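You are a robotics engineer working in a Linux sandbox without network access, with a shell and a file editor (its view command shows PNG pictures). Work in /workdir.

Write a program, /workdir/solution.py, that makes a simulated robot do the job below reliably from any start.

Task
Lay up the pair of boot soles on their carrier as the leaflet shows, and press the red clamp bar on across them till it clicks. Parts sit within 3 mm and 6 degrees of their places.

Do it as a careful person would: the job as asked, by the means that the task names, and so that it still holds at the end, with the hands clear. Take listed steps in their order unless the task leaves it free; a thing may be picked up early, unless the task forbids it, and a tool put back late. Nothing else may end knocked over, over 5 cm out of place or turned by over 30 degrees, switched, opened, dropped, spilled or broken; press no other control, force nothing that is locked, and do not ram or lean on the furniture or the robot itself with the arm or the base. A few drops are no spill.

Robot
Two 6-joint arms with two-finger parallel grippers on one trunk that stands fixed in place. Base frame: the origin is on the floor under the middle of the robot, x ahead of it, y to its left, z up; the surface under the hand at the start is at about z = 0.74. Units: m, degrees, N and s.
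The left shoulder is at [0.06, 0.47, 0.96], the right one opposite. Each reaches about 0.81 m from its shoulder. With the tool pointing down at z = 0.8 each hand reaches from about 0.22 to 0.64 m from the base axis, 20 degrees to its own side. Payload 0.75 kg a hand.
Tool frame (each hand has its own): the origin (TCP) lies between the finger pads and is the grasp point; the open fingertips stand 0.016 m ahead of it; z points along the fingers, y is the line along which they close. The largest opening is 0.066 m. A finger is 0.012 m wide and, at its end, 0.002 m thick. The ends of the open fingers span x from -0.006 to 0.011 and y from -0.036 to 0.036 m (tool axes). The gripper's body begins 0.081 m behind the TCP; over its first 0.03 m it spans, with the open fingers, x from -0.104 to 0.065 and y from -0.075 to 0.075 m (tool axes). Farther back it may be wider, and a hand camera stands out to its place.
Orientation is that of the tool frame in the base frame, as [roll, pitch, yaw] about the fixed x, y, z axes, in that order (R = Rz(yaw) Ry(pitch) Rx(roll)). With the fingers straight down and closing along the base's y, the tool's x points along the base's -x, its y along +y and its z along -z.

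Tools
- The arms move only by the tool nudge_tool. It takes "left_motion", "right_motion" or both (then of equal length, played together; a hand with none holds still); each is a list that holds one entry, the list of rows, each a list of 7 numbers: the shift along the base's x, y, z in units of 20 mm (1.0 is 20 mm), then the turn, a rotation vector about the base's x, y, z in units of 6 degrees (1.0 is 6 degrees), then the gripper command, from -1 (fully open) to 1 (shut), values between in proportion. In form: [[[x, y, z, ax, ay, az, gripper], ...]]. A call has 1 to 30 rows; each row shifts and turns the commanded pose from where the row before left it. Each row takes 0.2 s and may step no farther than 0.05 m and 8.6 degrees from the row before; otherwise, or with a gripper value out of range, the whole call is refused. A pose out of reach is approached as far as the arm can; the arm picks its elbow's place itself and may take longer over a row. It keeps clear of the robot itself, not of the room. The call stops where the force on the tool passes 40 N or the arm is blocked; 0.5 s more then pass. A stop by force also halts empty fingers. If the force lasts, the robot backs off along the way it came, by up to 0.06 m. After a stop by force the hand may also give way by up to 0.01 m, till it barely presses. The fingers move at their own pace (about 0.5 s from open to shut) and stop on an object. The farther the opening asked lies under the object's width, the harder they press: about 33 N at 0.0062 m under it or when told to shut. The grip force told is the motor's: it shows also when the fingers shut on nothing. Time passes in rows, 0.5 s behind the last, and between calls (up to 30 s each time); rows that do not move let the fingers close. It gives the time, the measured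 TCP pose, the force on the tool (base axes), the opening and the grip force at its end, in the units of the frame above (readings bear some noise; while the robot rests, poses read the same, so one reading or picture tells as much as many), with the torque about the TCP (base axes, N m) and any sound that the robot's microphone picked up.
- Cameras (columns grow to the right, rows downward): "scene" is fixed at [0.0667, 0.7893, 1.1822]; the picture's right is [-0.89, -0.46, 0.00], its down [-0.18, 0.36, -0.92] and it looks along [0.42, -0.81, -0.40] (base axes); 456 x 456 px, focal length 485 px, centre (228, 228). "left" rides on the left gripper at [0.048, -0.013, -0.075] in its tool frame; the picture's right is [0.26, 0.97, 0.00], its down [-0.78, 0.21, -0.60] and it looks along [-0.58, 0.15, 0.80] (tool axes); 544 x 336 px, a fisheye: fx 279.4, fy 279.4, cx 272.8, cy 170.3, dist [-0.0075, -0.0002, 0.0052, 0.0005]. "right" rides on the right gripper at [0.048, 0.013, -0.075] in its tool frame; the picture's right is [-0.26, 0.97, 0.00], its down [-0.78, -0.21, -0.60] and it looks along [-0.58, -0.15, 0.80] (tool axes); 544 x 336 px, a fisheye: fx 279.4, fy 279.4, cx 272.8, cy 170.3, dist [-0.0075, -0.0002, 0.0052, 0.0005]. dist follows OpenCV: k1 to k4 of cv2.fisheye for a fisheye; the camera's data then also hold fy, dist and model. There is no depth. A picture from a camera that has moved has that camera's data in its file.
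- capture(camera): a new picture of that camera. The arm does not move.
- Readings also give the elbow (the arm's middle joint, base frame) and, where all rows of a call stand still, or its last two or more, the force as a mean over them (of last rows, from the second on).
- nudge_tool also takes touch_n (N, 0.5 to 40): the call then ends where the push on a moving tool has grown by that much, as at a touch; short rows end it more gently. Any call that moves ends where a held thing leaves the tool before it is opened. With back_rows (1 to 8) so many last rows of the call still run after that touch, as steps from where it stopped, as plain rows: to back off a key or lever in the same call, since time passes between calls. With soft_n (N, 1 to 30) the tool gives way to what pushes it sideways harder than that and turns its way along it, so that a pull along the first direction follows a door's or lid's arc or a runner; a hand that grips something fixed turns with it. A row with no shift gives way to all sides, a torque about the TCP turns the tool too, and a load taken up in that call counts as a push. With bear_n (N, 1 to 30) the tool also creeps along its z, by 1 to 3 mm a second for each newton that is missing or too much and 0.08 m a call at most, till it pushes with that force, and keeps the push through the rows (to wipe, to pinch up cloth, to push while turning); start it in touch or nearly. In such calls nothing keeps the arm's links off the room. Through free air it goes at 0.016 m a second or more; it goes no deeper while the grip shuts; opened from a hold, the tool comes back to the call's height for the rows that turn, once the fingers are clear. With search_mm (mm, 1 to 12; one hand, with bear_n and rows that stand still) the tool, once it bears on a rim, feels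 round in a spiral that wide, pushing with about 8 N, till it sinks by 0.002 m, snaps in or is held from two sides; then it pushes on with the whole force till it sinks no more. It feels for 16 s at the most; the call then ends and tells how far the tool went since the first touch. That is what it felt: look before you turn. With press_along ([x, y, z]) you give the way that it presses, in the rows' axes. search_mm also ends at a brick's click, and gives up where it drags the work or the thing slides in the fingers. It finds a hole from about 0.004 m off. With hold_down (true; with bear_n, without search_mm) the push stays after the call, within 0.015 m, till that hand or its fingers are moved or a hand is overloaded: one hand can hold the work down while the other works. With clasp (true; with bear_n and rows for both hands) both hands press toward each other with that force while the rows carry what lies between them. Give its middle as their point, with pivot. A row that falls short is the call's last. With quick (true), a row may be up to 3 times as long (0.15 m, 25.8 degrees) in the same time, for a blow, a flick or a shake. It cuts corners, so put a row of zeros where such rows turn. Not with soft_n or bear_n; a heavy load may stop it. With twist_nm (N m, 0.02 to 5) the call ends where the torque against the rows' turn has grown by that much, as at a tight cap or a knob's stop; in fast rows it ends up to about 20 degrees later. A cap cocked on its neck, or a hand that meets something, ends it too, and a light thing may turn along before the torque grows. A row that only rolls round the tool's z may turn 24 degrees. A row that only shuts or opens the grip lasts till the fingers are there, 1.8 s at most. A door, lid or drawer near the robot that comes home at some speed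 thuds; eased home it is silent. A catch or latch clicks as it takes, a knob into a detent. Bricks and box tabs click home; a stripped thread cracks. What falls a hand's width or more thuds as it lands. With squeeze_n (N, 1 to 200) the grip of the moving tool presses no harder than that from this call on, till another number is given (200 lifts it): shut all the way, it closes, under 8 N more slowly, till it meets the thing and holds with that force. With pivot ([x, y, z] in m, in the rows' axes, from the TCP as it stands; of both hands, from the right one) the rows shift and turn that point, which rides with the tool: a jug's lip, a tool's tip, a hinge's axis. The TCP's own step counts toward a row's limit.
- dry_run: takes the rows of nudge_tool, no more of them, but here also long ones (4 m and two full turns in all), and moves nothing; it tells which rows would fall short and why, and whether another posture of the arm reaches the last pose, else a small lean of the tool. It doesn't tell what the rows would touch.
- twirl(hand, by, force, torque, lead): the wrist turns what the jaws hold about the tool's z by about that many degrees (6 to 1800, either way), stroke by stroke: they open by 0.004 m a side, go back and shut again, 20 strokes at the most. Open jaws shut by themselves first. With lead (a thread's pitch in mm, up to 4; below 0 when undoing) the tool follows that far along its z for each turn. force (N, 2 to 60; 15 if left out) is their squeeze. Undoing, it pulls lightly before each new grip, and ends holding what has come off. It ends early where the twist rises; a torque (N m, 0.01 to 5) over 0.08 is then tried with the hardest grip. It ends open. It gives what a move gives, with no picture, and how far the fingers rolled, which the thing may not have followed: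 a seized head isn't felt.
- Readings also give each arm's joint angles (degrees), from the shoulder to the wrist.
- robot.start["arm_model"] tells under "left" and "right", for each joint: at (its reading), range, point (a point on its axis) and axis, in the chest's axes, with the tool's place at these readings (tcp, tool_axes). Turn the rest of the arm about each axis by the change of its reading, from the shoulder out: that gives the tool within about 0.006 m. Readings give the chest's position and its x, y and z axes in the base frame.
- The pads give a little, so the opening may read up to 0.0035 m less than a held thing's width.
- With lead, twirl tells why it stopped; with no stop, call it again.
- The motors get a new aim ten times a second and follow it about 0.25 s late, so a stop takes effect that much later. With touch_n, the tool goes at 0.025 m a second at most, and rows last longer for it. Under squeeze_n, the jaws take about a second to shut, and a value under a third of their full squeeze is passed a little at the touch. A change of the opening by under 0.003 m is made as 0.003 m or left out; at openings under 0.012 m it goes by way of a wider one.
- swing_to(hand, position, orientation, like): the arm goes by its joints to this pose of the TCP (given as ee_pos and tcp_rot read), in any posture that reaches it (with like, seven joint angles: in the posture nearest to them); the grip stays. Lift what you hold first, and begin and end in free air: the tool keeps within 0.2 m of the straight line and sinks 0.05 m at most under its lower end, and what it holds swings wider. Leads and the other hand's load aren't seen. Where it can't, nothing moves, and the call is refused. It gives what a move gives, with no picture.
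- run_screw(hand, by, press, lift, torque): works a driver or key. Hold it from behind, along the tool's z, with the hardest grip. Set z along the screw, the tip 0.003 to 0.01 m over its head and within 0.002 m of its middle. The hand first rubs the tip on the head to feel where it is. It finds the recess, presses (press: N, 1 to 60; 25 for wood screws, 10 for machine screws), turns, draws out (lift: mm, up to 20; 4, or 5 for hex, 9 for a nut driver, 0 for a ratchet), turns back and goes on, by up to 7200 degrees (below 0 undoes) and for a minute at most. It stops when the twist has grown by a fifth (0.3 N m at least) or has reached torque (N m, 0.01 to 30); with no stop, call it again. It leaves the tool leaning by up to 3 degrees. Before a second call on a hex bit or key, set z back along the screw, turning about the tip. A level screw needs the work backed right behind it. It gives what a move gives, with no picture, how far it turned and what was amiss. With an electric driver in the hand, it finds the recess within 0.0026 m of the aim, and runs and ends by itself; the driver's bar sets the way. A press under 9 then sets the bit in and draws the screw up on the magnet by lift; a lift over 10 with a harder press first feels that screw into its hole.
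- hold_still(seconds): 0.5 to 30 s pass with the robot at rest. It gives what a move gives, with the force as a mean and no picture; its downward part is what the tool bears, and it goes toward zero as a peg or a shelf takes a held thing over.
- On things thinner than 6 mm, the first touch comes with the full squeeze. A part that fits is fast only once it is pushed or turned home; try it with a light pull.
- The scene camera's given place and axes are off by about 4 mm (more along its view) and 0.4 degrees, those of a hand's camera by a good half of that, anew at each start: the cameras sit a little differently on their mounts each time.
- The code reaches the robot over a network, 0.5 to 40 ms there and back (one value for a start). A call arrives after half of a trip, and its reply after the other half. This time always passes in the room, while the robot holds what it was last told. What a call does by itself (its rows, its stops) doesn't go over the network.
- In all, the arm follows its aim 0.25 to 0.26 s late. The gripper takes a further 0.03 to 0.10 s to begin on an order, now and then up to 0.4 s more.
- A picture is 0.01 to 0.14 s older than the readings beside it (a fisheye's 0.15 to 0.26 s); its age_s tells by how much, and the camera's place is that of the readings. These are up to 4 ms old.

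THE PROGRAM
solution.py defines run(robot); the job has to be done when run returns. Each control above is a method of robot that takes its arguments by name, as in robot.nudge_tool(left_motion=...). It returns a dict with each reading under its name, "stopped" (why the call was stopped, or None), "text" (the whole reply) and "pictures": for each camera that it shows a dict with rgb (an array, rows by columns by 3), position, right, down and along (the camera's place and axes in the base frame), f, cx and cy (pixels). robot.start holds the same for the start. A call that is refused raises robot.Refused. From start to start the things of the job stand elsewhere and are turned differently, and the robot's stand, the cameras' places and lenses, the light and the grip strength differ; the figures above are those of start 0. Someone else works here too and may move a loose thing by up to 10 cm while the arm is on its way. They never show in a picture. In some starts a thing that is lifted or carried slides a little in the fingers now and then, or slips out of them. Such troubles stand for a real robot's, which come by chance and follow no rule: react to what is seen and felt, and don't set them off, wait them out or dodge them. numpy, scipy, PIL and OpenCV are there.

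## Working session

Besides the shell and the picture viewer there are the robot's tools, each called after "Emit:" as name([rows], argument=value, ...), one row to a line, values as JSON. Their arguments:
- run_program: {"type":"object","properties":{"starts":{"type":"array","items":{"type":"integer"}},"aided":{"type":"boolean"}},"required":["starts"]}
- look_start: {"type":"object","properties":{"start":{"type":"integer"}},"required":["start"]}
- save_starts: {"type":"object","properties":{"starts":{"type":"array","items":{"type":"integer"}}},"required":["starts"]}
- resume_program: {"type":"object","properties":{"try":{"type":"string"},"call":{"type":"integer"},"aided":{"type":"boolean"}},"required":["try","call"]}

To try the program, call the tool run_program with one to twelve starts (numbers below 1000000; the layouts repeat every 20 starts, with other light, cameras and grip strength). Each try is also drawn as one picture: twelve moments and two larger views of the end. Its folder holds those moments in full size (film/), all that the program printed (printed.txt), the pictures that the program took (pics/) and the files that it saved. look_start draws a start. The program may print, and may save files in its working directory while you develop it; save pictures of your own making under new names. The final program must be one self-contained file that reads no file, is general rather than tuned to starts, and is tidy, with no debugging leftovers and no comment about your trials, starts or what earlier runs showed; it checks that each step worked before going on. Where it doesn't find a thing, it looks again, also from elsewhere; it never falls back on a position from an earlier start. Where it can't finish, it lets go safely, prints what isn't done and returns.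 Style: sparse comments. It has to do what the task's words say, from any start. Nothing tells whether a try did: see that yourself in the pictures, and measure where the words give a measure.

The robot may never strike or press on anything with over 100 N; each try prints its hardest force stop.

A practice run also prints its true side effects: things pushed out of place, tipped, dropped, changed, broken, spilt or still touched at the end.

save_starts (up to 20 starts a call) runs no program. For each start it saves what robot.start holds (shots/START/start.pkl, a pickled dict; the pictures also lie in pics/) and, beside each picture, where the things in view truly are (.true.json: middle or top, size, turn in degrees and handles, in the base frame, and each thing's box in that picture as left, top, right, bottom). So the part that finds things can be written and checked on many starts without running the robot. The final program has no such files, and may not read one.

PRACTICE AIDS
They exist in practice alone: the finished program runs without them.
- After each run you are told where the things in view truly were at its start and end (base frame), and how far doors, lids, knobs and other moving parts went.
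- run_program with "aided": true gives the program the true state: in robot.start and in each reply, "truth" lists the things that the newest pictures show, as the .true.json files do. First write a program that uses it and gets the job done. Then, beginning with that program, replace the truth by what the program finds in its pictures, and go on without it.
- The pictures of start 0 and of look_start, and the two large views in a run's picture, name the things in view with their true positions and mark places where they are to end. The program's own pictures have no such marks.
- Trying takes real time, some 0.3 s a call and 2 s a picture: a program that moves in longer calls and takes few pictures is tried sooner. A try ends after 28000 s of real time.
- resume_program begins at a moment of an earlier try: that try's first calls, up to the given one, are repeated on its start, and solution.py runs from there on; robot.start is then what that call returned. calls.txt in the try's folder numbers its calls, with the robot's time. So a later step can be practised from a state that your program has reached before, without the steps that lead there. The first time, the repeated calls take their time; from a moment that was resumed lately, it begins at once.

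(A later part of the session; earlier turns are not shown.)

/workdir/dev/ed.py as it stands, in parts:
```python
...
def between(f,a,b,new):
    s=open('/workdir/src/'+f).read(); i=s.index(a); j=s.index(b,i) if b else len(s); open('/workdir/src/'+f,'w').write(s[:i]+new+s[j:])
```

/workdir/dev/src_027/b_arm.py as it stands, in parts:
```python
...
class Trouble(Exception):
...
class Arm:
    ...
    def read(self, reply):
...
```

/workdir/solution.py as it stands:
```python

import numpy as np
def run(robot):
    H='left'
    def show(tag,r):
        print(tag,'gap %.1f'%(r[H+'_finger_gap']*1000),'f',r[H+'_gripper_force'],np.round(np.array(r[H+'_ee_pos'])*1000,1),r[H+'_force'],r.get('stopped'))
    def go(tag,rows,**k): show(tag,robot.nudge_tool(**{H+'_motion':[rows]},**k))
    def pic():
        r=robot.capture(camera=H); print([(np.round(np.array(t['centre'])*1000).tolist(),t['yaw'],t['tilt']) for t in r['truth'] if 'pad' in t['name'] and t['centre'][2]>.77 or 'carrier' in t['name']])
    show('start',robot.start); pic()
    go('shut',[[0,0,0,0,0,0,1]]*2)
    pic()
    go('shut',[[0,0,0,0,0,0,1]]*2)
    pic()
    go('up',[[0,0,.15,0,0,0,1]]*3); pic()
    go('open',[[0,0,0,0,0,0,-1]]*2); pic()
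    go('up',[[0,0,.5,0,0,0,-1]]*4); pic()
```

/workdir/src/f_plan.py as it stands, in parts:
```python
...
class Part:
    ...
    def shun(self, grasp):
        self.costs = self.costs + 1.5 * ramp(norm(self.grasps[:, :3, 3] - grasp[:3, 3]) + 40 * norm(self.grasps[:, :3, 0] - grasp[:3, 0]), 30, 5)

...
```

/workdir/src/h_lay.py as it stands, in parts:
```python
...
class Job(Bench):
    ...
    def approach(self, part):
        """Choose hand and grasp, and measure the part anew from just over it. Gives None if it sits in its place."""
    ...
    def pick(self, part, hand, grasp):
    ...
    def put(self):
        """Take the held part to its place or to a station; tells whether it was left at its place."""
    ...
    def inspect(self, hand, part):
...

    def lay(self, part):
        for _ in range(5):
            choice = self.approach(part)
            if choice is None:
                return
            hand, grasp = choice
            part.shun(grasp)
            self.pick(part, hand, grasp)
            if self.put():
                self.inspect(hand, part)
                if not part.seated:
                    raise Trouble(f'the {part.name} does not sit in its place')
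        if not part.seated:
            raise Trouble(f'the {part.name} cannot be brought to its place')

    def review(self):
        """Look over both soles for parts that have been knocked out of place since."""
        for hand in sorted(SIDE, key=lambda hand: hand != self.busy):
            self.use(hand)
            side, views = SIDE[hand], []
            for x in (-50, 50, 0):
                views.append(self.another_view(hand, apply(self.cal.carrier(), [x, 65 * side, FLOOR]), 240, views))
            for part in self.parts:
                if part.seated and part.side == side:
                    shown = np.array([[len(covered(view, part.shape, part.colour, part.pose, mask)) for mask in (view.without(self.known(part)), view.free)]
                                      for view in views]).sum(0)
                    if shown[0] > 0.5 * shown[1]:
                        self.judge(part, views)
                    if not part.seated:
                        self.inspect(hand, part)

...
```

```bash
cd /workdir; python3 - <<'E'
exec(open('/workdir/dev/ed.py').read())
between('h_lay.py',"    def lay(self, part):","    def review(self):",'''    def lay(self, part):
        """Take a part to its place, by way of stations if need be. Grasps that did not lead there are avoided next time."""
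        for leg in range(5):
            choice = self.approach(part)
            if choice is None:
                return
            hand, grasp = choice
            try:
                self.pick(part, hand, grasp)
                if self.put():
                    self.inspect(hand, part)
                    if not part.seated:
                        raise Trouble(f'the {part.name} does not sit in its place')
                elif leg:
                    part.shun(grasp)
            except Trouble:
                part.shun(grasp)
                raise
        if not part.seated:
            raise Trouble(f'the {part.name} cannot be brought to its place')

''')
E
./build.sh dev; python3 dev/lint.py solution.py | grep -v "unused local"; for r in 124:108:122 120:335:350 138:324:334 122:575:586; do IFS=: read s a b <<<$r; echo == $s; dev/n.sh 027_start$s $a $b 130; done; python3 dev/calls.py 027_start124 108 121 shank | cut -c1-130
```

```text
unused globals []
unused attrs ['__getattr__']
unknown attrs []
== 124
108 left shank sh0.93 n220 [-0.36 -0.47 0.11 0.24 -0.21 -0.37 0.93 0.32]
108 inspect [-0.36 -0.47 0.11 0.24 -0.21 -0.37 0.93]
108 plan right shank right 27.2 10
111 right shank sh0.87 n98 [-0.58 0.31 -0.16 -0.28 -0.09 -0.21 0.87 0.28]
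121 TROUBLE the fingers missed the right shank
== 120
339 left heel cushion sh0.88 n120 [0.97 -0.97 1.38 0.71 0.36 -0.09 0.88 0.79]
339 inspect [0.97 -0.97 1.38 0.71 0.36 -0.09 0.88]
339 left shank sh0.78 n291 [0.82 -0.29 0.12 -1.11 -0.16 -0.34 0.78 1.12]
339 inspect [0.82 -0.29 0.12 -1.11 -0.16 -0.34 0.78]
339 left forefoot pad sh0.77 n206 [2.29 -1.26 -1.45 -0.57 0.03 0.86 0.77 0.57]
339 inspect [2.29 -1.26 -1.45 -0.57 0.03 0.86 0.77]
342 left forefoot pad sh0.90 n179 [0.07 -0.72 -0.21 -0.19 -0.92 -0.53 0.9 0.94]
342 inspect [0.07 -0.72 -0.21 -0.19 -0.92 -0.53 0.9 ]
342 left heel counter sh0.90 n198 [0.34 -0.19 0.71 -0.44 0.4 -0.94 0.9 0.59]
342 inspect [0.34 -0.19 0.71 -0.44 0.4 -0.94 0.9 ]
342 left toe guard sh0.69 n124 [6.4 -2.36 -1.27 -0.29 0.44 -1.82 0.69 0.53]
342 inspect [6.4 -2.36 -1.27 -0.29 0.44 -1.82 0.69]
345 left toe guard sh0.75 n194 [4.36 -2.13 -2.38 0.06 0.85 -1.23 0.75 0.86]
345 inspect [4.36 -2.13 -2.38 0.06 0.85 -1.23 0.75]
348 left toe guard sh0.68 n308 [1.91 -0.3 -0.89 -0.66 0.32 -0.65 0.68 0.73]
348 inspect [1.91 -0.3 -0.89 -0.66 0.32 -0.65 0.68]
348 plan left insole right 7.3 -15
== 138
324 left heel counter sh0.88 n218 [-0.29 0.28 0.02 -0.34 0.37 -0.43 0.88 0.5 ]
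324 inspect [-0.29 0.28 0.02 -0.34 0.37 -0.43 0.88]
324 plan right heel counter right 0.6 10
328 right heel counter sh0.85 n174 [1.16 -0.39 0.16 0.01 0.75 -0.31 0.85 8.97]
333 TROUBLE the right heel counter is not seen in the hand
== 122
581 right insole sh0.84 n158 [1.95 2.19 6.44 -0.76 0.19 -0.22 0.84 0.78]
581 inspect [1.95 2.19 6.44 -0.76 0.19 -0.22 0.84]
584 right insole sh0.75 n240 [2.57 2.29 5.67 0.57 0.94 -0.07 0.75 1.1 ]
584 inspect [2.57 2.29 5.67 0.57 0.94 -0.07 0.75]
584 TROUBLE the right insole does not sit in its place
586 plan right insole right 0.9 0
108 pic [('n shank', [466, 25, 777], -93.0, 0), ('n shank', [534, -385, 754], -93.0, 0)]
109 l 30 [ 355.3  420.6 1000.5] F [ 0.  -0.3  0.1] gap 65.8  
110 r 24 [ 538.1 -385.6  819.7] F [-0.3  0.4  0. ] gap 66.0  
111 pic [('n shank', [466, 25, 777], -93.0, 0), ('n shank', [534, -385, 754], -93.0, 0)]
112 r 2 [ 538.2 -385.6  819.8] F [ 0.  -0.2  0.1] gap 33.1  
113 r 12 [ 539.2 -385.3  777.5] F [0.5 1.5 2.9] gap 32.9  
114 r 10 [ 538.9 -385.3  777.6] F [-5.1 -0.3  2.9] gap 32.9  
115 r 10 [ 539.1 -384.9  776.8] F [-4.3  0.8  5.8] gap 32.9  
116 r 10 [ 540.  -385.2  777.2] F [-4.7  0.8  8.1] gap 32.9  
117 r 2 [ 540.4 -384.3  778.2] F [-2.5 -0.6  1. ] gap 0.0  
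118 r 1 [ 540.4 -384.3  778.1] F [-1.3 -0.6 -0.8] gap 0.0  
119 r 2 [ 540.5 -384.2  778.3] F [-1.7  0.3 -0.9] gap 33.1  
120 r 11 [ 539.4 -383.7  821.5] F [-1.7 -0.8 -0.8] gap 33.1  
121 r 2 [ 539.7 -383.6  821.8] F [-1.6  0.7 -0.7] gap 66.0  
```

```bash
cd /workdir; ls; wc -l src/*.py solution.py; cat build.sh; ls runs 2>/dev/null | tail -20
```

```text
build.sh
dev
kin0.py
pics
runs
shots
solution.py
src
start0
v
   139 src/a_geom.py
    96 src/b_arm.py
   226 src/c_shapes.py
   277 src/d_vision.py
    13 src/e_colour.py
   187 src/f_plan.py
   344 src/g_job.py
   376 src/h_lay.py
  1682 solution.py
  3340 total
#!/bin/bash
cd /workdir
if [ "$1" = final ]; then cat src/[a-y]_*.py | grep -v '#dbg$' > solution.py; else cat src/[a-y]_*.py dev/rec.py $2 > solution.py; fi
python3 -c "import ast;ast.parse(open('solution.py').read())"
025_start116
025_start117
025_start118
025_start79
025_start86
026_start8
027_start120
027_start121
027_start122
027_start123
027_start124
027_start126
027_start129
027_start133
027_start135
027_start137
027_start138
027_start139
028_start139
029_start139
```

```bash
cd /workdir; cat src/g_job.py
```

```text
# ---------------------------------------------------------------- looking and moving


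def gaze(hand, target, distance, spin):
    """Joint angles that point the hand's camera at a target from above."""
    away, eye = target - shoulder(hand), mount(hand)[:3, 3]
    for lean in range(0, 50, 10):
        R = (turn(2, np.degrees(np.arctan2(away[1], away[0]))) @ turn(1, -lean) @ turn(2, spin * SIDE[hand]) @ DOWN)[:3, :3]
        q, short = ik(hand, pose(R, target - R @ (eye + distance * unit(FINGERTIP - eye))), 25)
        if short < 15:
            break
    return q


def parked(hand):
    return ik(hand, shift(360, 420 * SIDE[hand], 1000) @ DOWN)[0]


# span and spread of the search for a part in the fingers: as it was taken, and after it has slid
HOLD_SPREADS = {'round': (([4, 0, 2, 0, 0, 8], [2.5, 0.7, 1, 1.2, 0.8, 4]), ([12, 0, 12, 0, 0, 4], [8, 1, 8, 1.5, 1.2, 3])),
                'long': (([4, 0, 2, 0, 0, 8], [2.5, 0.7, 1, 1.2, 1.5, 4]), ([12, 0, 12, 0, 12, 4], [8, 1, 8, 1.5, 7.5, 3])),
                'heel counter': (([0, 0, 2, 0, 0, 10], [1.2, 0.7, 1, 1.2, 1.5, 6]), ([0, 0, 12, 0, 12, 12], [2, 0.8, 8, 1.2, 8, 10])),
                'toe guard': (([0, 0, 4, 0, 4, 10], [1.5, 0.8, 2, 1.2, 2.5, 6]), ([0, 0, 12, 0, 12, 12], [2, 0.8, 8, 1.2, 8, 10]))}


class Hold:
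    """A part in a hand. The grasp is the tool's pose in the part's frame."""

    def __init__(self, part, arm, grasp):
        self.part, self.hand, self.origin = part, arm.hand, part.pose
        self.grasp = self.anchor = grasp
        self.share, self.aim = 0, np.zeros(4)
        across, pinch = unit(grasp[:3, 1] * [1, 1, 0]), apply(grasp, [1.5, 0, 13])
        self.shape = part.shape.squashed(across, arm.opening + 1.2) if part.kind == 'forefoot pad' else part.shape
        self.hub = inv(grasp) @ level(*part.shape.hub(pinch), heading(grasp @ turn(2, 90)) - 90)


class Bench:
    """Both arms, and what is known of the carrier and the parts."""

    def __init__(self, robot):
        self.robot = robot
        self.arms = {hand: Arm(robot, hand) for hand in SIDE}
        self.cal = Calibration()
        self.white = {hand: np.ones(3) for hand in SIDE}
        self.parts = [Part(kind, side) for kind in PLACES for side in (1, -1)] + [Part('clamp bar', 0)]
        self.hold = self.busy = None
        self.blocks = []

    def known(self, but=None):
        for part in self.parts:
            if part.seated:
                part.pose = self.cal.carrier() @ part.place
        return [part for part in self.parts if part.pose is not None and part is not but]

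    def relief(self, but=None, daring=0):
        ground = BOARD if but is None or self.hold else min(apply(but.pose, but.shape.points)[:, 2].min(), BOARD)
        parts = [patch for part in self.known(but) for patch in patches(part.shape.cells, part.pose)]
        return Relief(fixtures(self.cal.carrier(), shift(z=-daring) @ self.cal.desk()) + self.blocks + parts, ground)

    def holds(self, hand):
        return self.hold if self.hold and self.hold.hand == hand else None

    def tool(self, hand):
        return self.cal.tool(hand, self.arms[hand].q)

    def run_through(self, hand, poses, free=True, onward=False):
        path = np.unwrap(np.vstack([self.arms[hand].q, ik(hand, np.array(poses), 6)[0]]), period=360, axis=0)[1:]
        path[:, 5] = path[:, 5].clip(-172, 172)
        self.arms[hand].follow([self.cal.reading(hand, q) for q in path], free, onward)

    def line(self, hand, *corners, free=False):
        """Straight from pose to pose, in short rows."""
        poses = [self.tool(hand) @ shift(*FINGERTIP)]
        for corner in corners:
            start = poses[-1]
            d = gap_between(corner @ shift(*FINGERTIP), start)
            for s in np.linspace(0, 1, int(norm(d[:3]) / 9 + norm(d[3:]) / 3) + 3)[1:]:
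                s = s * (2 - s)
                poses.append(pose(twist(d * s)[:3, :3] @ start[:3, :3], start[:3, 3] + d[:3] * s))
        self.run_through(hand, np.array(poses[1:]) @ shift(*-FINGERTIP), free)

    def steadied(self, T, s):
        """A path of the tool, changed so that the held part stays upright and, as far as the arm reaches, well over the table."""
        hold = self.hold
        up = T[:, :3, :3] @ hold.grasp[2, :3]
        T = T @ shift(z=-HAND)
        T[:, :3, :3] = Rotation.from_rotvec(np.cross(up, unit(up[0] + np.outer(s, up[-1] - up[0])))).as_matrix() @ T[:, :3, :3]
        T = T @ shift(z=HAND)
        x = apply(T, apply(inv(hold.grasp), [hold.shape.centre]))[:, 0, 0]
        ends = np.minimum(x[0] + 250 * s, x[-1] + 250 * (1 - s))
        wanted = np.linspace(0, 1, 12)[:, None] * (np.minimum(ends, self.cal.desk()[0, 3] - 80) - x).clip(0)
        q = ik(hold.hand, shift(wanted) @ T)[0]
        able = (q[..., 1] < 66) & (q[..., 2] > KINK + 15) & (q[..., 4] > 15) & (q[..., 4] < 118)
        limit = np.where(able.all(0), np.inf, (wanted * able.cumprod(0)).max(0))
        return shift(np.minimum(wanted[-1], (limit + 300 * abs(s - s[:, None])).min(1))) @ T

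    def travel(self, hand, goal, room=14):
        """Straight up, across no higher than need be, and straight down to the goal's joint angles."""
        arm, hold = self.arms[hand], self.holds(hand)
        start = ik(hand, self.tool(hand))[0]
        start += 360 * np.round((arm.q - start) / 360)
        count = int(max(norm((goal - start)[3:]) / 7.5, abs(goal - start)[:3].max() / 4, norm((fk(hand, goal) - fk(hand, start))[:3, 3]) / 22)) + 6
        s = np.cumsum(np.minimum(np.minimum(np.arange(count), np.arange(count, 0, -1)), 4))
        s = s / s[-1]
        T, points = fk(hand, start + np.outer(s, goal - start)), hand_points(max(arm.opening, 33 * (1 - arm.grip)))
        if hold:
            T, points = self.steadied(T, s), np.vstack([points, apply(inv(hold.grasp), hold.shape.points)])
        rise = np.maximum(room - self.relief(hold and hold.part).clearance(apply(T, points), 10), 0)
        rise = (rise - 4 * np.maximum(abs(np.arange(count) - np.arange(count)[:, None]) - 1, 0)).max(1).clip(0)
        steps = lambda height: height * (1 - np.cos(np.linspace(0, np.pi, int(height / 11) + 3)[1:-1])) / 2 if height > 1 else np.zeros(0)
        down = np.r_[steps(rise[-1])[::-1], 0] if rise[-1] > 0 else np.zeros(0)
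        self.run_through(hand, [*shift(z=steps(rise[0])) @ T[0], *shift(z=rise) @ T, *shift(z=down) @ T[-1]])

    def picture(self, hand):
        view = View(self.robot.capture(camera=hand)['pictures'][hand], self.arms[hand], self.white[hand])
        view.T = self.cal.camera(view)
        view.hide_fingers(self.cal.tool(hand, view.q))
        return view

    def look(self, hand):
        """A picture, which also updates the pose of the held part and of the carrier."""
        view = self.picture(hand)
        if self.holds(hand):
            self.check_hold(view)
        self.locate(view, 8)
        if self.holds(hand):
            self.hold.part.pose = self.cal.tool(hand, view.q) @ inv(self.hold.grasp)
        return view

    def locate(self, view, span, least=0.6):
        free, carrier = view.without(self.known()), self.cal.carrier()
        view.carrier, view.located, view.lost = carrier, False, False
        if len(outline(view, CARRIER, carrier, free)[0]) > 70:
            fit = lock([view], CARRIER, 'light', carrier, [span, span, 0, 0, 0, span / 4], [10, 10, 4, 2, 2, 3], free=[free])
            note('carrier', view, fit, CARRIER, free, gap_between(fit.T @ shift(*CARRIER.centre), carrier @ shift(*CARRIER.centre)))  #dbg
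            view.located, view.lost = fit.share > max(least, 0.75 * (fit.count < 120)), fit.share < 0.6
            if view.located:
                self.cal.update(view, fit)

    def check_hold(self, view):
        """Measure how the part lies in the fingers. Its outline tells little of its depth, so that stays as it was unless the part has slid."""
        hold, tool = self.hold, self.cal.tool(view.hand, view.q)
        part, hub, anchor = hold.part, tool @ hold.hub, tool @ inv(hold.anchor)
        followed = isinstance(part.shape, Wall) and hold.share > 0
        shape, plump = hold.shape.sunk(6) if followed else hold.shape, part.kind in ('heel cushion', 'forefoot pad')
        near, wide = HOLD_SPREADS.get(part.kind, HOLD_SPREADS['round' if plump else 'long'])
        if hold.share:
            spread = np.array([0.6, 0.3, 0.3, 0.4, 0.4 if plump else 2.5, 0.6]) / (20 if part.kind == 'toe guard' else 1)
            fit = Fit([view], shape, part.colour, tool @ inv(hold.grasp), spread, anchor, hub)
        else:
            fit = lock([view], shape, part.colour, anchor, *near, hub, tries=6)
        note('held', view, fit, shape, view.free, gap_between(inv(hub) @ fit.T @ inv(anchor) @ hub, np.eye(4)))  #dbg
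        if fit.share < (0.55 if followed else 0.85):
            starts = [(anchor, wide)] + [(shift(*-drop * anchor[:3, 2]) @ anchor, near) for drop in (3.5, 7)]
            slid = max((lock([view], shape, part.colour, T, *room, hub, tries=4) for T, room in starts), key=lambda fit: fit.share)
            note('held wide', view, slid, shape, view.free, gap_between(inv(hub) @ slid.T @ inv(anchor) @ hub, np.eye(4)))  #dbg
            if slid.share > max(fit.share + (0.15 if followed else 0.07), 0.62):
                fit, hold.share = slid, 0
        if fit.share < (0.3 if hold.share else 0.5):
            raise Trouble(f'the {part.name} is not seen in the hand')
        part.pose, hold.grasp = fit.T, inv(fit.T) @ tool
        if not hold.share:
            hold.anchor, hold.share = hold.grasp, fit.share

    def view_of(self, hand, x, y, distance, spin):
        """Look at a spot given from where the carrier stood at first."""
        self.travel(hand, gaze(hand, apply(self.cal.desk(), [x, y, 770]), distance, spin), 40)
        view = self.look(hand)
        if view.lost:
            self.regain_carrier(hand)
        return view

    def another_view(self, hand, target, distance, views):
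        """Look at a point from a direction unlike those of earlier views."""
        q = np.array([gaze(hand, target, distance, spin) for spin in range(-180, 180, 20)])
        tools = fk(hand, q)
        sight = unit((tools @ mount(hand))[:, :3, 3] - target)
        cost = np.minimum(strain(hand, tools), 5) + abs(q - self.arms[hand].q).max(1) / 150 + ramp(sight[:, 2], 0.8, 0.5)
        for view in views:
            cost += 3 * ramp(sight @ unit(view.T[:3, 3] - target), 0.8, 1)
        self.travel(hand, q[cost.argmin()], 25 if len(self.known()) == len(self.parts) else 60)
        return self.look(hand)

    def use(self, hand):
        if self.busy not in (None, hand):
            self.arms[self.busy].set_grip(66)
            self.travel(self.busy, parked(self.busy), 25)
        self.busy = hand

    # ------------------------------------------------------------ finding things

    def find_carrier(self, hand):
        for x, y, spin in ((500, 30, 140), (450, 100, 0), (560, -20, -120), (480, 60, 70)):
            q = gaze(hand, np.array([x, y * SIDE[hand], 770]), 330, spin)
            self.travel(hand, q, 40)
            view = self.picture(hand)
            if not self.cal.mounted[hand]:
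                view.T = mount(hand)
                fit = lock([view], Fingers(view.opening), 'light', np.eye(4), [4, 4, 4, 0, 0, 0], [3, 3, 3, 0.01, 0.01, 0.01], free=[view.frame])
                note('fingers', view, fit, Fingers(view.opening), view.frame, fit.T[:3, 3])  #dbg
                if fit.share < 0.5:
                    continue
                self.cal.mounts[hand], self.cal.mounted[hand] = inv(fit.T) @ mount(hand), True
                view.T = self.cal.camera(view)
                view.hide_fingers(self.cal.tool(hand, view.q))
            for _, T in search([view], [view.free], CARRIER, 'light', 0, (300, 750, -250, 250), np.arange(-21, 22, 3)):
                fit = lock([view], CARRIER, 'light', T, [4, 4, 0, 6, 6, 0], [20, 20, 20, 5, 5, 5], tries=6)
                note('found carrier', view, fit, CARRIER, view.free, fit.T[:3, 3])  #dbg
                if fit.share > 0.6:
                    if not any(self.cal.x):
                        self.cal.begin(fit.T)
                    self.cal.update(view, fit)
                    sole = sample(view.rgb, view.project(CARRIER.inside, view.carrier))
                    sole = sole[(sole.mean(1) > np.percentile(sole.mean(1), 30)) & (sole.max(1) < 250) | (sole.mean(1) == np.sort(sole.mean(1))[len(sole) // 2])]
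                    self.white[hand] = np.median(sole / sole.mean(1)[:, None], 0)
                    return
        raise Trouble('the carrier is not to be seen')

    def regain_carrier(self, hand):
        """Look for the carrier where it was, and else all about."""
        start, views = self.cal.carrier(), []
        x, y = start[:2, 3]
        self.cal.loosen(15)
        for _ in range(3):
            view = self.another_view(hand, apply(start, CARRIER.centre), 300, views)
            views.append(view)
            if view.located:
                return
            self.cal.doubt(hand)
            for _, T in search([view], [view.free], CARRIER, 'light', 0, (x - 280, x + 280, y - 260, y + 260), heading(start) + np.arange(-15, 16, 3), 6):
                self.cal.loosen(5, T)
                self.locate(view, 8, 0.72)
                if view.located:
                    return
            self.cal.loosen(0, start)
        raise Trouble('the carrier is not to be seen')

    def refine(self, part, views, T, span, rise=4):
        """Fit a part near a pose, whose tilt is kept unless another fits clearly better. One view tells little of a flat part's tilt."""
        sunk = part.depth == 6 and self.from_place(part, T) < 6
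        free, shape = [view.without(self.known(part)) for view in views], part.shape.sunk(FLOOR - T[2, 3]) if sunk else part.shape
        wall = isinstance(shape, Wall)

        def fitted(T, span, rocking):
            fit = lock(views, shape, part.colour, T, [span, span, 0, rocking, rocking, 4], [10, 10, rise, *[10 if rocking else 0.7] * 2, 10], free=free)
            like = np.concatenate([covered(view, shape, part.colour, fit.T, mask) for view, mask in zip(views, free)])
            fit.worth = fit.share * min(like.sum() / (len(like) + 1) * 2, 1) * min(fit.count / 30, 1)
            return fit

        fit = fitted(T, span, 0)
        if fit.worth < 0.85 and wall or fit.worth < 0.72 and len(views) > 1:
            other, margin = fitted(T, span, min(2 * span, 8)), 0.06 if wall else 0.12
            if tilt(other.T) < 3.5:
                other, margin = fitted(levelled(other.T, shape.centre), 2, 0), 0
            fit = other if other.worth > fit.worth + margin else fit
        note(part.name, views[-1], fit, shape, free[-1], np.r_[gap_between(fit.T @ shift(*part.shape.centre), T @ shift(*part.shape.centre)), fit.worth, tilt(fit.T)])  #dbg
        return fit

    def gone(self, part, view):
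        """Whether a picture shows that a loose part is no longer where it lay."""
        like = covered(view, part.shape, part.colour, part.pose, view.without(self.known(part)))
        return not part.seated and len(like) > 1000 and like.mean() < 0.3

    def from_place(self, part, T):
        return norm(apply(T, part.shape.centre) - apply(self.cal.carrier() @ part.place, part.shape.centre))

    def judge(self, part, views):
        """Measure whether a part sits in its place."""
        carrier = self.cal.carrier()
        for view in views:
            view.T, view.carrier = carrier @ inv(view.carrier) @ view.T, carrier
        places, middle = part.places(carrier), shift(*part.shape.centre)
        place = places[abs(wrap(heading(places) - heading(part.pose))).argmin()]
        fit = self.refine(part, views, place, 2)
        miss = gap_between(fit.T @ middle, place @ middle)
        note('inspect', None, None, None, None, np.r_[miss, fit.worth])  #dbg
        highest = {'clamp bar': 6, 'insole': 5, 'toe guard': 2.6}.get(part.kind, 4.9 if part.seated and part.stout else 1.9)
        square = len(part.turns) > 2 or abs(miss[5]) < 4.5
        part.seated = bool(fit.worth > 0.5 and norm(miss[:2]) < 2.3 and miss[2] < highest and tilt(fit.T) < 3.5 and square)
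        return fit

    def spot(self, part, views, area, heights):
        """The best fit of a part anywhere in an area of the table."""
        free = [view.without(self.known(part)) for view in views]
        yaws = [0] if len(part.turns) > 2 else np.arange(0, 360 / len(part.turns), 10)
        found = sorted((hit for z in heights for hit in search(views, free, part.shape, part.colour, z, area, yaws)), key=lambda hit: -hit[0])
        fits = [self.refine(part, views, T, 4) for score, T in found[:3] if score > max(0.2, 0.75 * found[0][0])]
        return max(fits, key=lambda fit: fit.worth, default=None)

    def survey(self, hand):
        """Learn the arm's errors from views of the carrier; give views of the board on its side."""
        side = SIDE[hand]
        self.use(hand)
        self.find_carrier(hand)
        for x, y, distance, spin in ((-40, 60, 230, 0), (30, 50, 220, -80), (40, 60, 200, 110)):
            self.view_of(hand, x, y * side, distance, spin)
        return [self.view_of(hand, x, y * side, 325, spin) for x, y, spin in ((-70, 260, -100), (0, 330, 0), (60, 280, 100))]

    def take_stock(self, views):
        side, (x, y) = SIDE[views[0].hand], self.cal.desk()[:2, 3]
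        area = (x - 205, x + 205, *sorted([y + 140 * side, y + 510 * side]))
        for view in views:
            view.T = self.cal.camera(view)
        for part in self.parts:
            if part.pose is None and (part.side == side or part.kind in ('insole', 'clamp bar')):
                fit = self.spot(part, views, area, [SPACERS if part.kind == 'insole' else BOARD])
                if fit and fit.worth > 0.65:
                    part.pose = fit.T

    def find(self, part):
        """Look for a part about where it was last seen, then all over the table."""
        middle = apply(self.cal.desk(), [0, 0, BOARD])
        spots = [middle + [0, y * (part.side or -1) * (-1 if part.kind == 'insole' else 1), 0] for y in (290, 0, -290)]
        if part.pose is not None:
            spots.insert(0, np.r_[apply(part.pose, part.shape.centre)[:2], BOARD])
        part.pose, part.seated = None, False
        for spot in spots:
            hand, views = 'left' if spot[1] > 0 else 'right', []
            self.use(hand)
            self.arms[hand].set_grip(66)
            for _ in range(3):
                views.append(self.another_view(hand, spot, 310, views))
            fit = self.spot(part, views, (spot[0] - 230, spot[0] + 230, spot[1] - 220, spot[1] + 220), (TABLE, BOARD, SPACERS, FLOOR, FLOOR + 10))
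            if fit and fit.worth > 0.2:
                spot, views = apply(fit.T, part.shape.centre), []
                for _ in range(2):
                    views.append(self.another_view(hand, spot, 220, views))
                fit, middle = self.refine(part, views, fit.T, 6), shift(*part.shape.centre)
                if part.stout:
                    other = self.refine(part, views, fit.T @ middle @ turn(0, 90) @ inv(middle), 4)
                    fit = other if other.worth > fit.worth + 0.15 else fit
                if fit.worth < 0.7:
                    views.append(self.another_view(hand, spot, 220, views))
                    T = tumble(views, [view.without(self.known(part)) for view in views], part.shape, part.colour, fit.T)
                    fit = max((self.refine(part, views, T, 2) for T in (fit.T, T)), key=lambda fit: fit.worth)
                if fit.worth > 0.5:
                    part.pose = fit.T
                    if self.from_place(part, fit.T) < 6:
                        self.judge(part, views)
                    return
        raise Trouble(f'the {part.name} is not to be seen')
```

```bash
cd /workdir; cat src/h_lay.py
```

```text
# ---------------------------------------------------------------- the job


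class Job(Bench):
    shaken = clicked = False
    reviewed = None
    drawn = np.zeros(2)

    def plan(self, part, *options):
        """The room left for the things around the boards is cut down only where there is no other way."""
        for daring in (0, 25, 50):
            choice = plan(part, self.cal.carrier(), self.cal.desk(), self.relief(part, daring), *options)
            if np.isfinite(choice[0]):
                break
        return choice

    def approach(self, part):
        """Choose hand and grasp, and measure the part anew from just over it. Gives None if it sits in its place."""
        for _ in range(5):
            if part.pose is None:
                self.find(part)
            if part.seated:
                return None
            if part.stout and 60 < tilt(part.pose) < 120:
                self.topple(part)
                continue
            cost, hand, grasp, _, _ = self.plan(part)
            note('plan', None, None, None, None, (part.name, hand, round(cost, 1), round(np.degrees(np.arctan2(grasp[2, 0], -grasp[2, 2])))))  #dbg
            if np.isinf(cost):
                self.find(part)
                break
            self.use(hand)
            before = part.pose
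            self.arms[hand].set_grip(66)
            over = shift(z=45) @ grasp if grasp[2, 0] > 0 else grasp @ shift(z=45 / grasp[2, 2])
            self.travel(hand, ik(hand, before @ over)[0])
            view = self.look(hand)
            moved = [other for other in self.known(part) if self.gone(other, view)]
            for other in moved:
                note('GONE', None, None, None, None, other.name)  #dbg
                self.find(other)
            if moved:
                continue
            fit = self.refine(part, [view], before, 8)
            # a part that lies tilted can seem nearer than it is
            if (apply(fit.T, part.shape.centre) - apply(before, part.shape.centre))[2] > 4.5:
                fit = self.refine(part, [view], before, 8, 0.05)
            if fit.worth < 0.5:
                part.shun(grasp)
                self.find(part)
                continue
            part.pose = fit.T @ turn(2, (heading(before) - heading(fit.T)) * (len(part.turns) > 2))
            if tilt(part.pose) < 3.5:
                part.pose = levelled(part.pose, part.shape.centre)
            if norm(gap_between(part.pose @ grasp, before @ grasp)[:3]) < 12:
                return hand, grasp
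        raise Trouble(f'there is no way to take the {part.name}')

    def pick(self, part, hand, grasp):
        grasp = shift(z=-min(part.fumbles, 2)) @ grasp
        arm, goal, tip = self.arms[hand], part.pose @ grasp, shift(*FINGERTIP)
        arm.jaws(part.opening)
        self.line(hand, part.pose @ shift(z=part.shape.centre[2] * 2 + 12 - apply(grasp, FINGERTIP)[2]) @ grasp, goal, free=True)
        lift = 0
        for _ in range(3 * (part.width > 5)):
            high = (self.tool(hand) @ tip - goal @ tip)[2, 3]
            if -2.2 < high < 1.1:
                break
            lift -= 0.5 * np.clip(high, -3, 3)
            self.line(hand, shift(z=9) @ goal, shift(z=lift) @ goal)
        note('at', None, None, None, None, gap_between(self.tool(hand) @ tip, goal @ tip))  #dbg
        off = gap_between(inv(goal @ tip) @ self.tool(hand) @ tip, np.eye(4))
        part.fumbles += 1
        arm.jaws(0)
        note('shut', None, None, None, None, (arm.opening, arm.reply[hand + '_gripper_force']))  #dbg
        if not max(0.7 * part.width - 4, 0.5) < arm.opening < part.width + 6:
            self.let_go(hand, part.opening)
            raise Trouble(f'the fingers missed the {part.name}')
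        self.hold, part.fumbles = Hold(part, arm, grasp @ shift(off[0], 0, off[2])), 0
        self.line(hand, shift(z=25) @ self.tool(hand), free=True)
        self.look(hand)

    def descend(self, seat, brink, sink, tolerance):
        """Bring the held part straight down over a pose. Trial strokes that stop short of the brink show how far the arm strays."""
        hold, hand, foot = self.hold, self.hold.hand, self.hold.shape.foot
        middle = shift(*hold.part.shape.centre[:2])
        lies = lambda: inv(seat) @ self.tool(hand) @ inv(hold.grasp)
        for stroke in range(6):
            if stroke:
                self.line(hand, shift(z=max(brink + 12 - lies()[2, 3], 5)) @ self.tool(hand))
            stop = seat @ middle @ level(*hold.aim + [0, 0, brink + 4, 0]) @ inv(middle) @ hold.grasp
            self.line(hand, shift(z=max(lies()[2, 3] - brink - 7, 3)) @ stop, stop)
            miss = np.r_[(inv(middle) @ lies() @ middle)[:3, 3] - [0, 0, brink + 4], heading(lies())]
            note('dry', None, None, None, None, miss)  #dbg
            change = -miss.clip(-3, 3) * [0.7, 0.7, 0.4, 0.7]
            hold.aim += change
            if norm((apply(lies(), foot) - foot)[:, :2]).max() < tolerance + 0.1 * stroke:
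                break
        self.run_through(hand, shift(z=(sink - brink - 4 + change[2]) * np.array([0.35, 0.65, 0.9, 1])) @ stop, False, True)

    def lower(self, goal, final):
        """Set the held part down at a pose in the carrier's frame, trying anew while it lands on the brink of its seat.

        Tells whether it may be let go there."""
        hold, hand, part = self.hold, self.hold.hand, self.hold.part
        relief, target, ways = self.relief(part), self.cal.carrier() @ goal, circle(1, 24).T
        fingers_touch = -relief.clearance(apply(target @ hold.grasp, hand_points(part.opening)), 2)
        depth = part.depth * final
        sink = np.clip(fingers_touch, -0.5, 3) if not depth else {'clamp bar': 2, 'forefoot pad': 1.5}.get(part.kind, 0.5)
        hover = max(depth + 10, 6 - relief.clearance(apply(target, part.shape.points), 6))
        self.travel(hand, ik(hand, shift(z=hover) @ target @ hold.grasp)[0])
        hold.aim[:] = 0
        for attempt in range(7):
            if attempt:
                self.line(hand, shift(z=max(depth + 10 - foot[:, 2].min(), 8)) @ self.tool(hand))
            before = self.look(hand)
            if len(part.turns) > 2:
                goal = goal @ turn(2, heading(inv(before.carrier @ goal) @ part.pose))
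            probe = shift(*circle(part.play, 5)[2 * attempt % 5] * (attempt > 1) * bool(depth))
            self.descend(before.carrier @ goal @ probe, depth, sink, 0.55 * part.play if final else 9)
            self.cal.loosen(0.5)
            view = self.look(hand)
            if final and before.lost and view.lost:
                raise Trouble('the carrier is not seen where it was')
            foot = apply(inv(view.carrier @ goal) @ part.pose, hold.shape.foot)
            overhang = ((foot[:, :2] @ ways).max(0) - (part.shape.foot[:, :2] @ ways).max(0)).max()
            note('poke', None, None, None, None, np.r_[foot.mean(0)[:2] - hold.shape.foot.mean(0)[:2], heading(inv(view.carrier @ goal) @ part.pose), overhang, foot[:, 2].min(), foot[:, 2].max(), self.arms[hand].force[2]])  #dbg
            down = foot[:, 2].max() < depth - 1.2 and foot[:, 2].mean() < depth + sink - 3.1 if depth else foot[:, 2].mean() < sink + 5
            if not final or down and overhang < part.play + 1.5 * bool(depth) + 0.2 * attempt:
                return True
        return part.width > 5 or foot[:, 2].max() < 7.5

    def let_go(self, hand, opening):
        """Fingers that are wedged between a part and its pocket shut again and rise a little before they open."""
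        arm = self.arms[hand]
        arm.rest()
        arm.jaws(opening)
        for _ in range(3):
            if arm.opening > opening - 5:
                break
            arm.jaws(0)
            self.line(hand, shift(z=3) @ self.tool(hand))
            arm.jaws(opening)
        self.hold = None
        self.line(hand, shift(z=45) @ self.tool(hand), free=True)
        self.arms[hand].jaws(66)
        self.cal.loosen(1)

    def put(self):
        """Take the held part to its place or to a station; tells whether it was left at its place."""
        hand, part = self.hold.hand, self.hold.part
        for aside in (False, True):
            cost, _, _, goal, final = self.plan(part, (hand, self.hold.grasp), aside)
            note('put', None, None, None, None, (round(cost, 1), final))  #dbg
            if np.isfinite(cost) and self.lower(inv(self.cal.carrier()) @ goal, final):
                self.let_go(hand, part.opening)
                if aside and not final:
                    raise Trouble(f'the {part.name} does not go in')
                return final
        raise Trouble(f'there is no way to put the {part.name} down')

    def inspect(self, hand, part):
        views = [self.look(hand)]
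        for _ in range(2):
            views.append(self.another_view(hand, apply(part.pose, part.shape.centre), 190, views))
            fit = self.judge(part, [view for view in views if view.located] or views)
            part.pose = fit.T
            if part.seated:
                return
        if fit.worth <= 0.5:
            self.find(part)

    def lay(self, part):
        """Take a part to its place, by way of stations if need be. Grasps that did not lead there are avoided next time."""
        for leg in range(5):
            choice = self.approach(part)
            if choice is None:
                return
            hand, grasp = choice
            try:
                self.pick(part, hand, grasp)
                if self.put():
                    self.inspect(hand, part)
                    if not part.seated:
                        raise Trouble(f'the {part.name} does not sit in its place')
                elif leg:
                    part.shun(grasp)
            except Trouble:
                part.shun(grasp)
                raise
        if not part.seated:
            raise Trouble(f'the {part.name} cannot be brought to its place')

    def review(self):
        """Look over both soles for parts that have been knocked out of place since."""
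        for hand in sorted(SIDE, key=lambda hand: hand != self.busy):
            self.use(hand)
            side, views = SIDE[hand], []
            for x in (-50, 50, 0):
                views.append(self.another_view(hand, apply(self.cal.carrier(), [x, 65 * side, FLOOR]), 240, views))
            for part in self.parts:
                if part.seated and part.side == side:
                    shown = np.array([[len(covered(view, part.shape, part.colour, part.pose, mask)) for mask in (view.without(self.known(part)), view.free)]
                                      for view in views]).sum(0)
                    if shown[0] > 0.5 * shown[1]:
                        self.judge(part, views)
                    if not part.seated:
                        self.inspect(hand, part)

    def reach(self, spots, opening, yaws=range(0, 360, 15)):
        """Bring a hand over the handiest of some spots in the carrier's frame. Gives the hand and the tool's pose at that spot."""
        k, yaw, lean = (a.ravel() for a in np.meshgrid(range(len(spots)), yaws, np.arange(-40, 41, 5)))
        tools = level(*np.array(spots)[k].T, yaw) @ shift(z=5 * abs(np.sin(np.radians(lean)))) @ turn(1, lean) @ DOWN @ shift(*-FINGERTIP)
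        costs = np.array([awkwardness(hand, self.cal.carrier() @ shift(z=2) @ tools, opening, self.relief()) + (lean / 20) ** 2 for hand in SIDE])
        side, k = np.unravel_index(costs.argmin(), costs.shape)
        hand = list(SIDE)[side]
        note('reach', None, None, None, None, (hand, costs.min(), yaw[k], lean[k]))  #dbg
        if np.isinf(costs.min()):
            raise Trouble('a spot is out of reach')
        self.use(hand)
        self.arms[hand].set_grip(opening)
        self.travel(hand, ik(hand, self.cal.carrier() @ shift(z=35) @ tools[k])[0])
        view = self.look(hand)
        if view.lost:
            raise Trouble('the carrier is not seen where it was')
        return hand, view.carrier @ tools[k]

    def topple(self, part):
        """Push over a part that stands on its edge, with the back of a finger that rises as it goes."""
        T = inv(self.cal.carrier()) @ part.pose
        middle, across = apply(T, part.shape.centre), unit(T[:2, 2]) * (part.shape.centre[2] + 13)
        spots = lifted(middle[:2] + [across, -across], apply(T, part.shape.points)[:, 2].max() - 12)
        hand, tool = self.reach(spots, 0, np.degrees(np.arctan2(across[1], across[0])) + [90, -90])
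        way = unit((apply(part.pose, part.shape.centre) - apply(tool, FINGERTIP)) * [1, 1, 0])
        self.line(hand, tool, *[shift(*ahead * way + [0, 0, up]) @ tool for ahead, up in ((6, 0), (20, 7), (30, 9), (30, 45))])
        self.find(part)

    def slide_carrier(self, way):
        """Move the carrier by its post. The loaded arm falls some millimetres short."""
        start = self.cal.carrier()
        hand, tool = self.reach([(0, 0, POST - 12)], 36)
        self.line(hand, tool, free=True)
        self.arms[hand].jaws(0)
        note('post', None, None, None, None, (way, self.arms[hand].opening))  #dbg
        if self.arms[hand].opening > 12:
            self.line(hand, shift(*way + 6 * unit(way)) @ self.tool(hand))
            moved = (self.tool(hand) - tool)[:2, 3]
            self.cal.loosen(5, shift(*moved) @ start)
            self.drawn = self.drawn + moved
        self.let_go(hand, 36)
        self.regain_carrier(hand)
        if (self.cal.carrier() - start)[:2, 3] @ unit(way) < norm(way) / 2:
            raise Trouble('the carrier has not come along')

    def place_carrier(self):
        """A carrier at the limit of reach is drawn nearer for the work, and pushed most of the way back before the bar goes on."""
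        *layers, bar = self.parts
        away = (self.cal.carrier() - self.cal.desk())[:2, 3]
        if not all(part.seated for part in layers):
            way = min(self.cal.carrier()[0, 3] - 508, 55 + min(away[0], self.drawn[0]))
            if way > 16:
                self.slide_carrier(np.array([-way, 0]))
        elif not bar.seated:
            # what someone else has moved it by is left as it is
            own = away if norm(away - self.drawn) < 25 else self.drawn
            if norm(own) > 37:
                self.slide_carrier(22 * unit(own) - own)

    def press(self):
        """Push down beside the pin, harder and harder, till the click."""
        top = -self.relief().clearance(apply(self.cal.carrier(), [[0, 10, 0]]))
        hand, tool = self.reach([(0, y, top) for y in (-11, 11)], 0)
        arm = self.arms[hand]
        self.line(hand, shift(z=1) @ tool)
        way = unit(np.r_[0.3 * unit(shoulder(hand)[:2] - tool[:2, 3]), -1])
        arm.heard, arm.astray = '', True
        for force, rows in [(15, 4), (25, 5), (30, 8)] + [(None, 2)] * 4:
            if force:
                arm.nudge([[0, 0, 0, 0, 0, 0, 1]] * rows, bear_n=force, press_along=way.tolist())
            else:
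                arm.nudge([[*(0.1 * way).tolist(), 0, 0, 0, 1]] * rows)
            note('pressed', None, None, None, None, (force, arm.force, gap_between(self.tool(hand) @ shift(*FINGERTIP), tool @ shift(*FINGERTIP))[:3], arm.heard))  #dbg
            self.clicked = 'snap' in arm.heard or 'click' in arm.heard
            if self.clicked or arm.reply['stopped']:
                break
        arm.withdraw()
        arm.jaws(66)
        self.regain_carrier(hand)
        self.inspect(hand, self.parts[-1])
        if not self.clicked:
            raise Trouble('the clamp bar has not clicked')

    def free_hands(self):
        """Back off from any stop, and put what is held back where it was taken. Gives that part."""
        hold = self.hold
        if hold:
            hold.part.pose = self.tool(hold.hand) @ inv(hold.grasp)
        for arm in self.arms.values():
            if arm.astray:
                arm.withdraw()
        if hold and self.arms[hold.hand].opening > 0.5:
            self.travel(hold.hand, ik(hold.hand, shift(z=20) @ hold.origin @ hold.grasp)[0])
            self.line(hold.hand, shift(z=1.5) @ hold.origin @ hold.grasp)
            hold.part.pose = hold.origin
            self.let_go(hold.hand, hold.part.opening)
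        self.hold = None
        return hold and hold.part

    def recover(self):
        dropped, before = self.free_hands(), self.cal.carrier()
        self.arms[self.busy].set_grip(66)
        if dropped:
            self.reviewed = None
            self.find(dropped)
        if any(self.cal.x):
            self.regain_carrier(self.busy)
        moved = norm((self.cal.carrier() - before)[:2, 3])
        for part in self.known():
            if not part.seated and moved > 3 and self.from_place(part, part.pose) < min(moved, 20) + 6:
                self.inspect(self.busy, part)
        self.shaken = False

    def persist(self, tries, step, *arguments):
        for tries_left in reversed(range(tries)):
            try:
                if self.shaken:
                    self.recover()
                return step(*arguments)
            except (Trouble, self.robot.Refused) as trouble:
                note('TROUBLE', None, None, None, None, trouble)  #dbg
                self.shaken = True
                if not tries_left:
                    raise

    def advance(self):
        """Do the first thing that is still to do. The soles are looked over before the insoles and the bar go on."""
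        part = next((part for part in self.parts if not part.seated), None)
        if self.clicked:
            return
        if part is None:
            self.press()
        elif part.kind in ('insole', 'clamp bar') and self.reviewed != part.kind:
            self.review()
            self.reviewed = part.kind
        else:
            self.lay(part)

    def work(self):
        for hand in SIDE:
            self.arms[hand].sync(parked(hand))
        for views in [self.persist(3, self.survey, hand) for hand in SIDE]:
            self.take_stock(views)
        for part in self.parts:
            if part.pose is None:
                self.persist(3, self.find, part)
            self.blocks += spacers(part) * (part.kind == 'insole')
        for _ in range(40):
            with contextlib.suppress(Trouble):
                self.persist(2, self.place_carrier)
            self.persist(8, self.advance)
        self.use(None)


def run(robot):
    job = Job(robot)
    try:
        job.work()
    except (Trouble, robot.Refused) as trouble:
        print(f'Stopped: {trouble}.')
        with contextlib.suppress(Trouble, robot.Refused):
            job.free_hands()
            job.use(None)
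    undone = [f'lay the {part.name}' for part in job.parts if not part.seated] + ['press the clamp bar on'] * (not job.clicked)
    print('Not done: ' + ', '.join(undone) if undone else 'Both soles are laid up and the clamp bar has clicked.')
```

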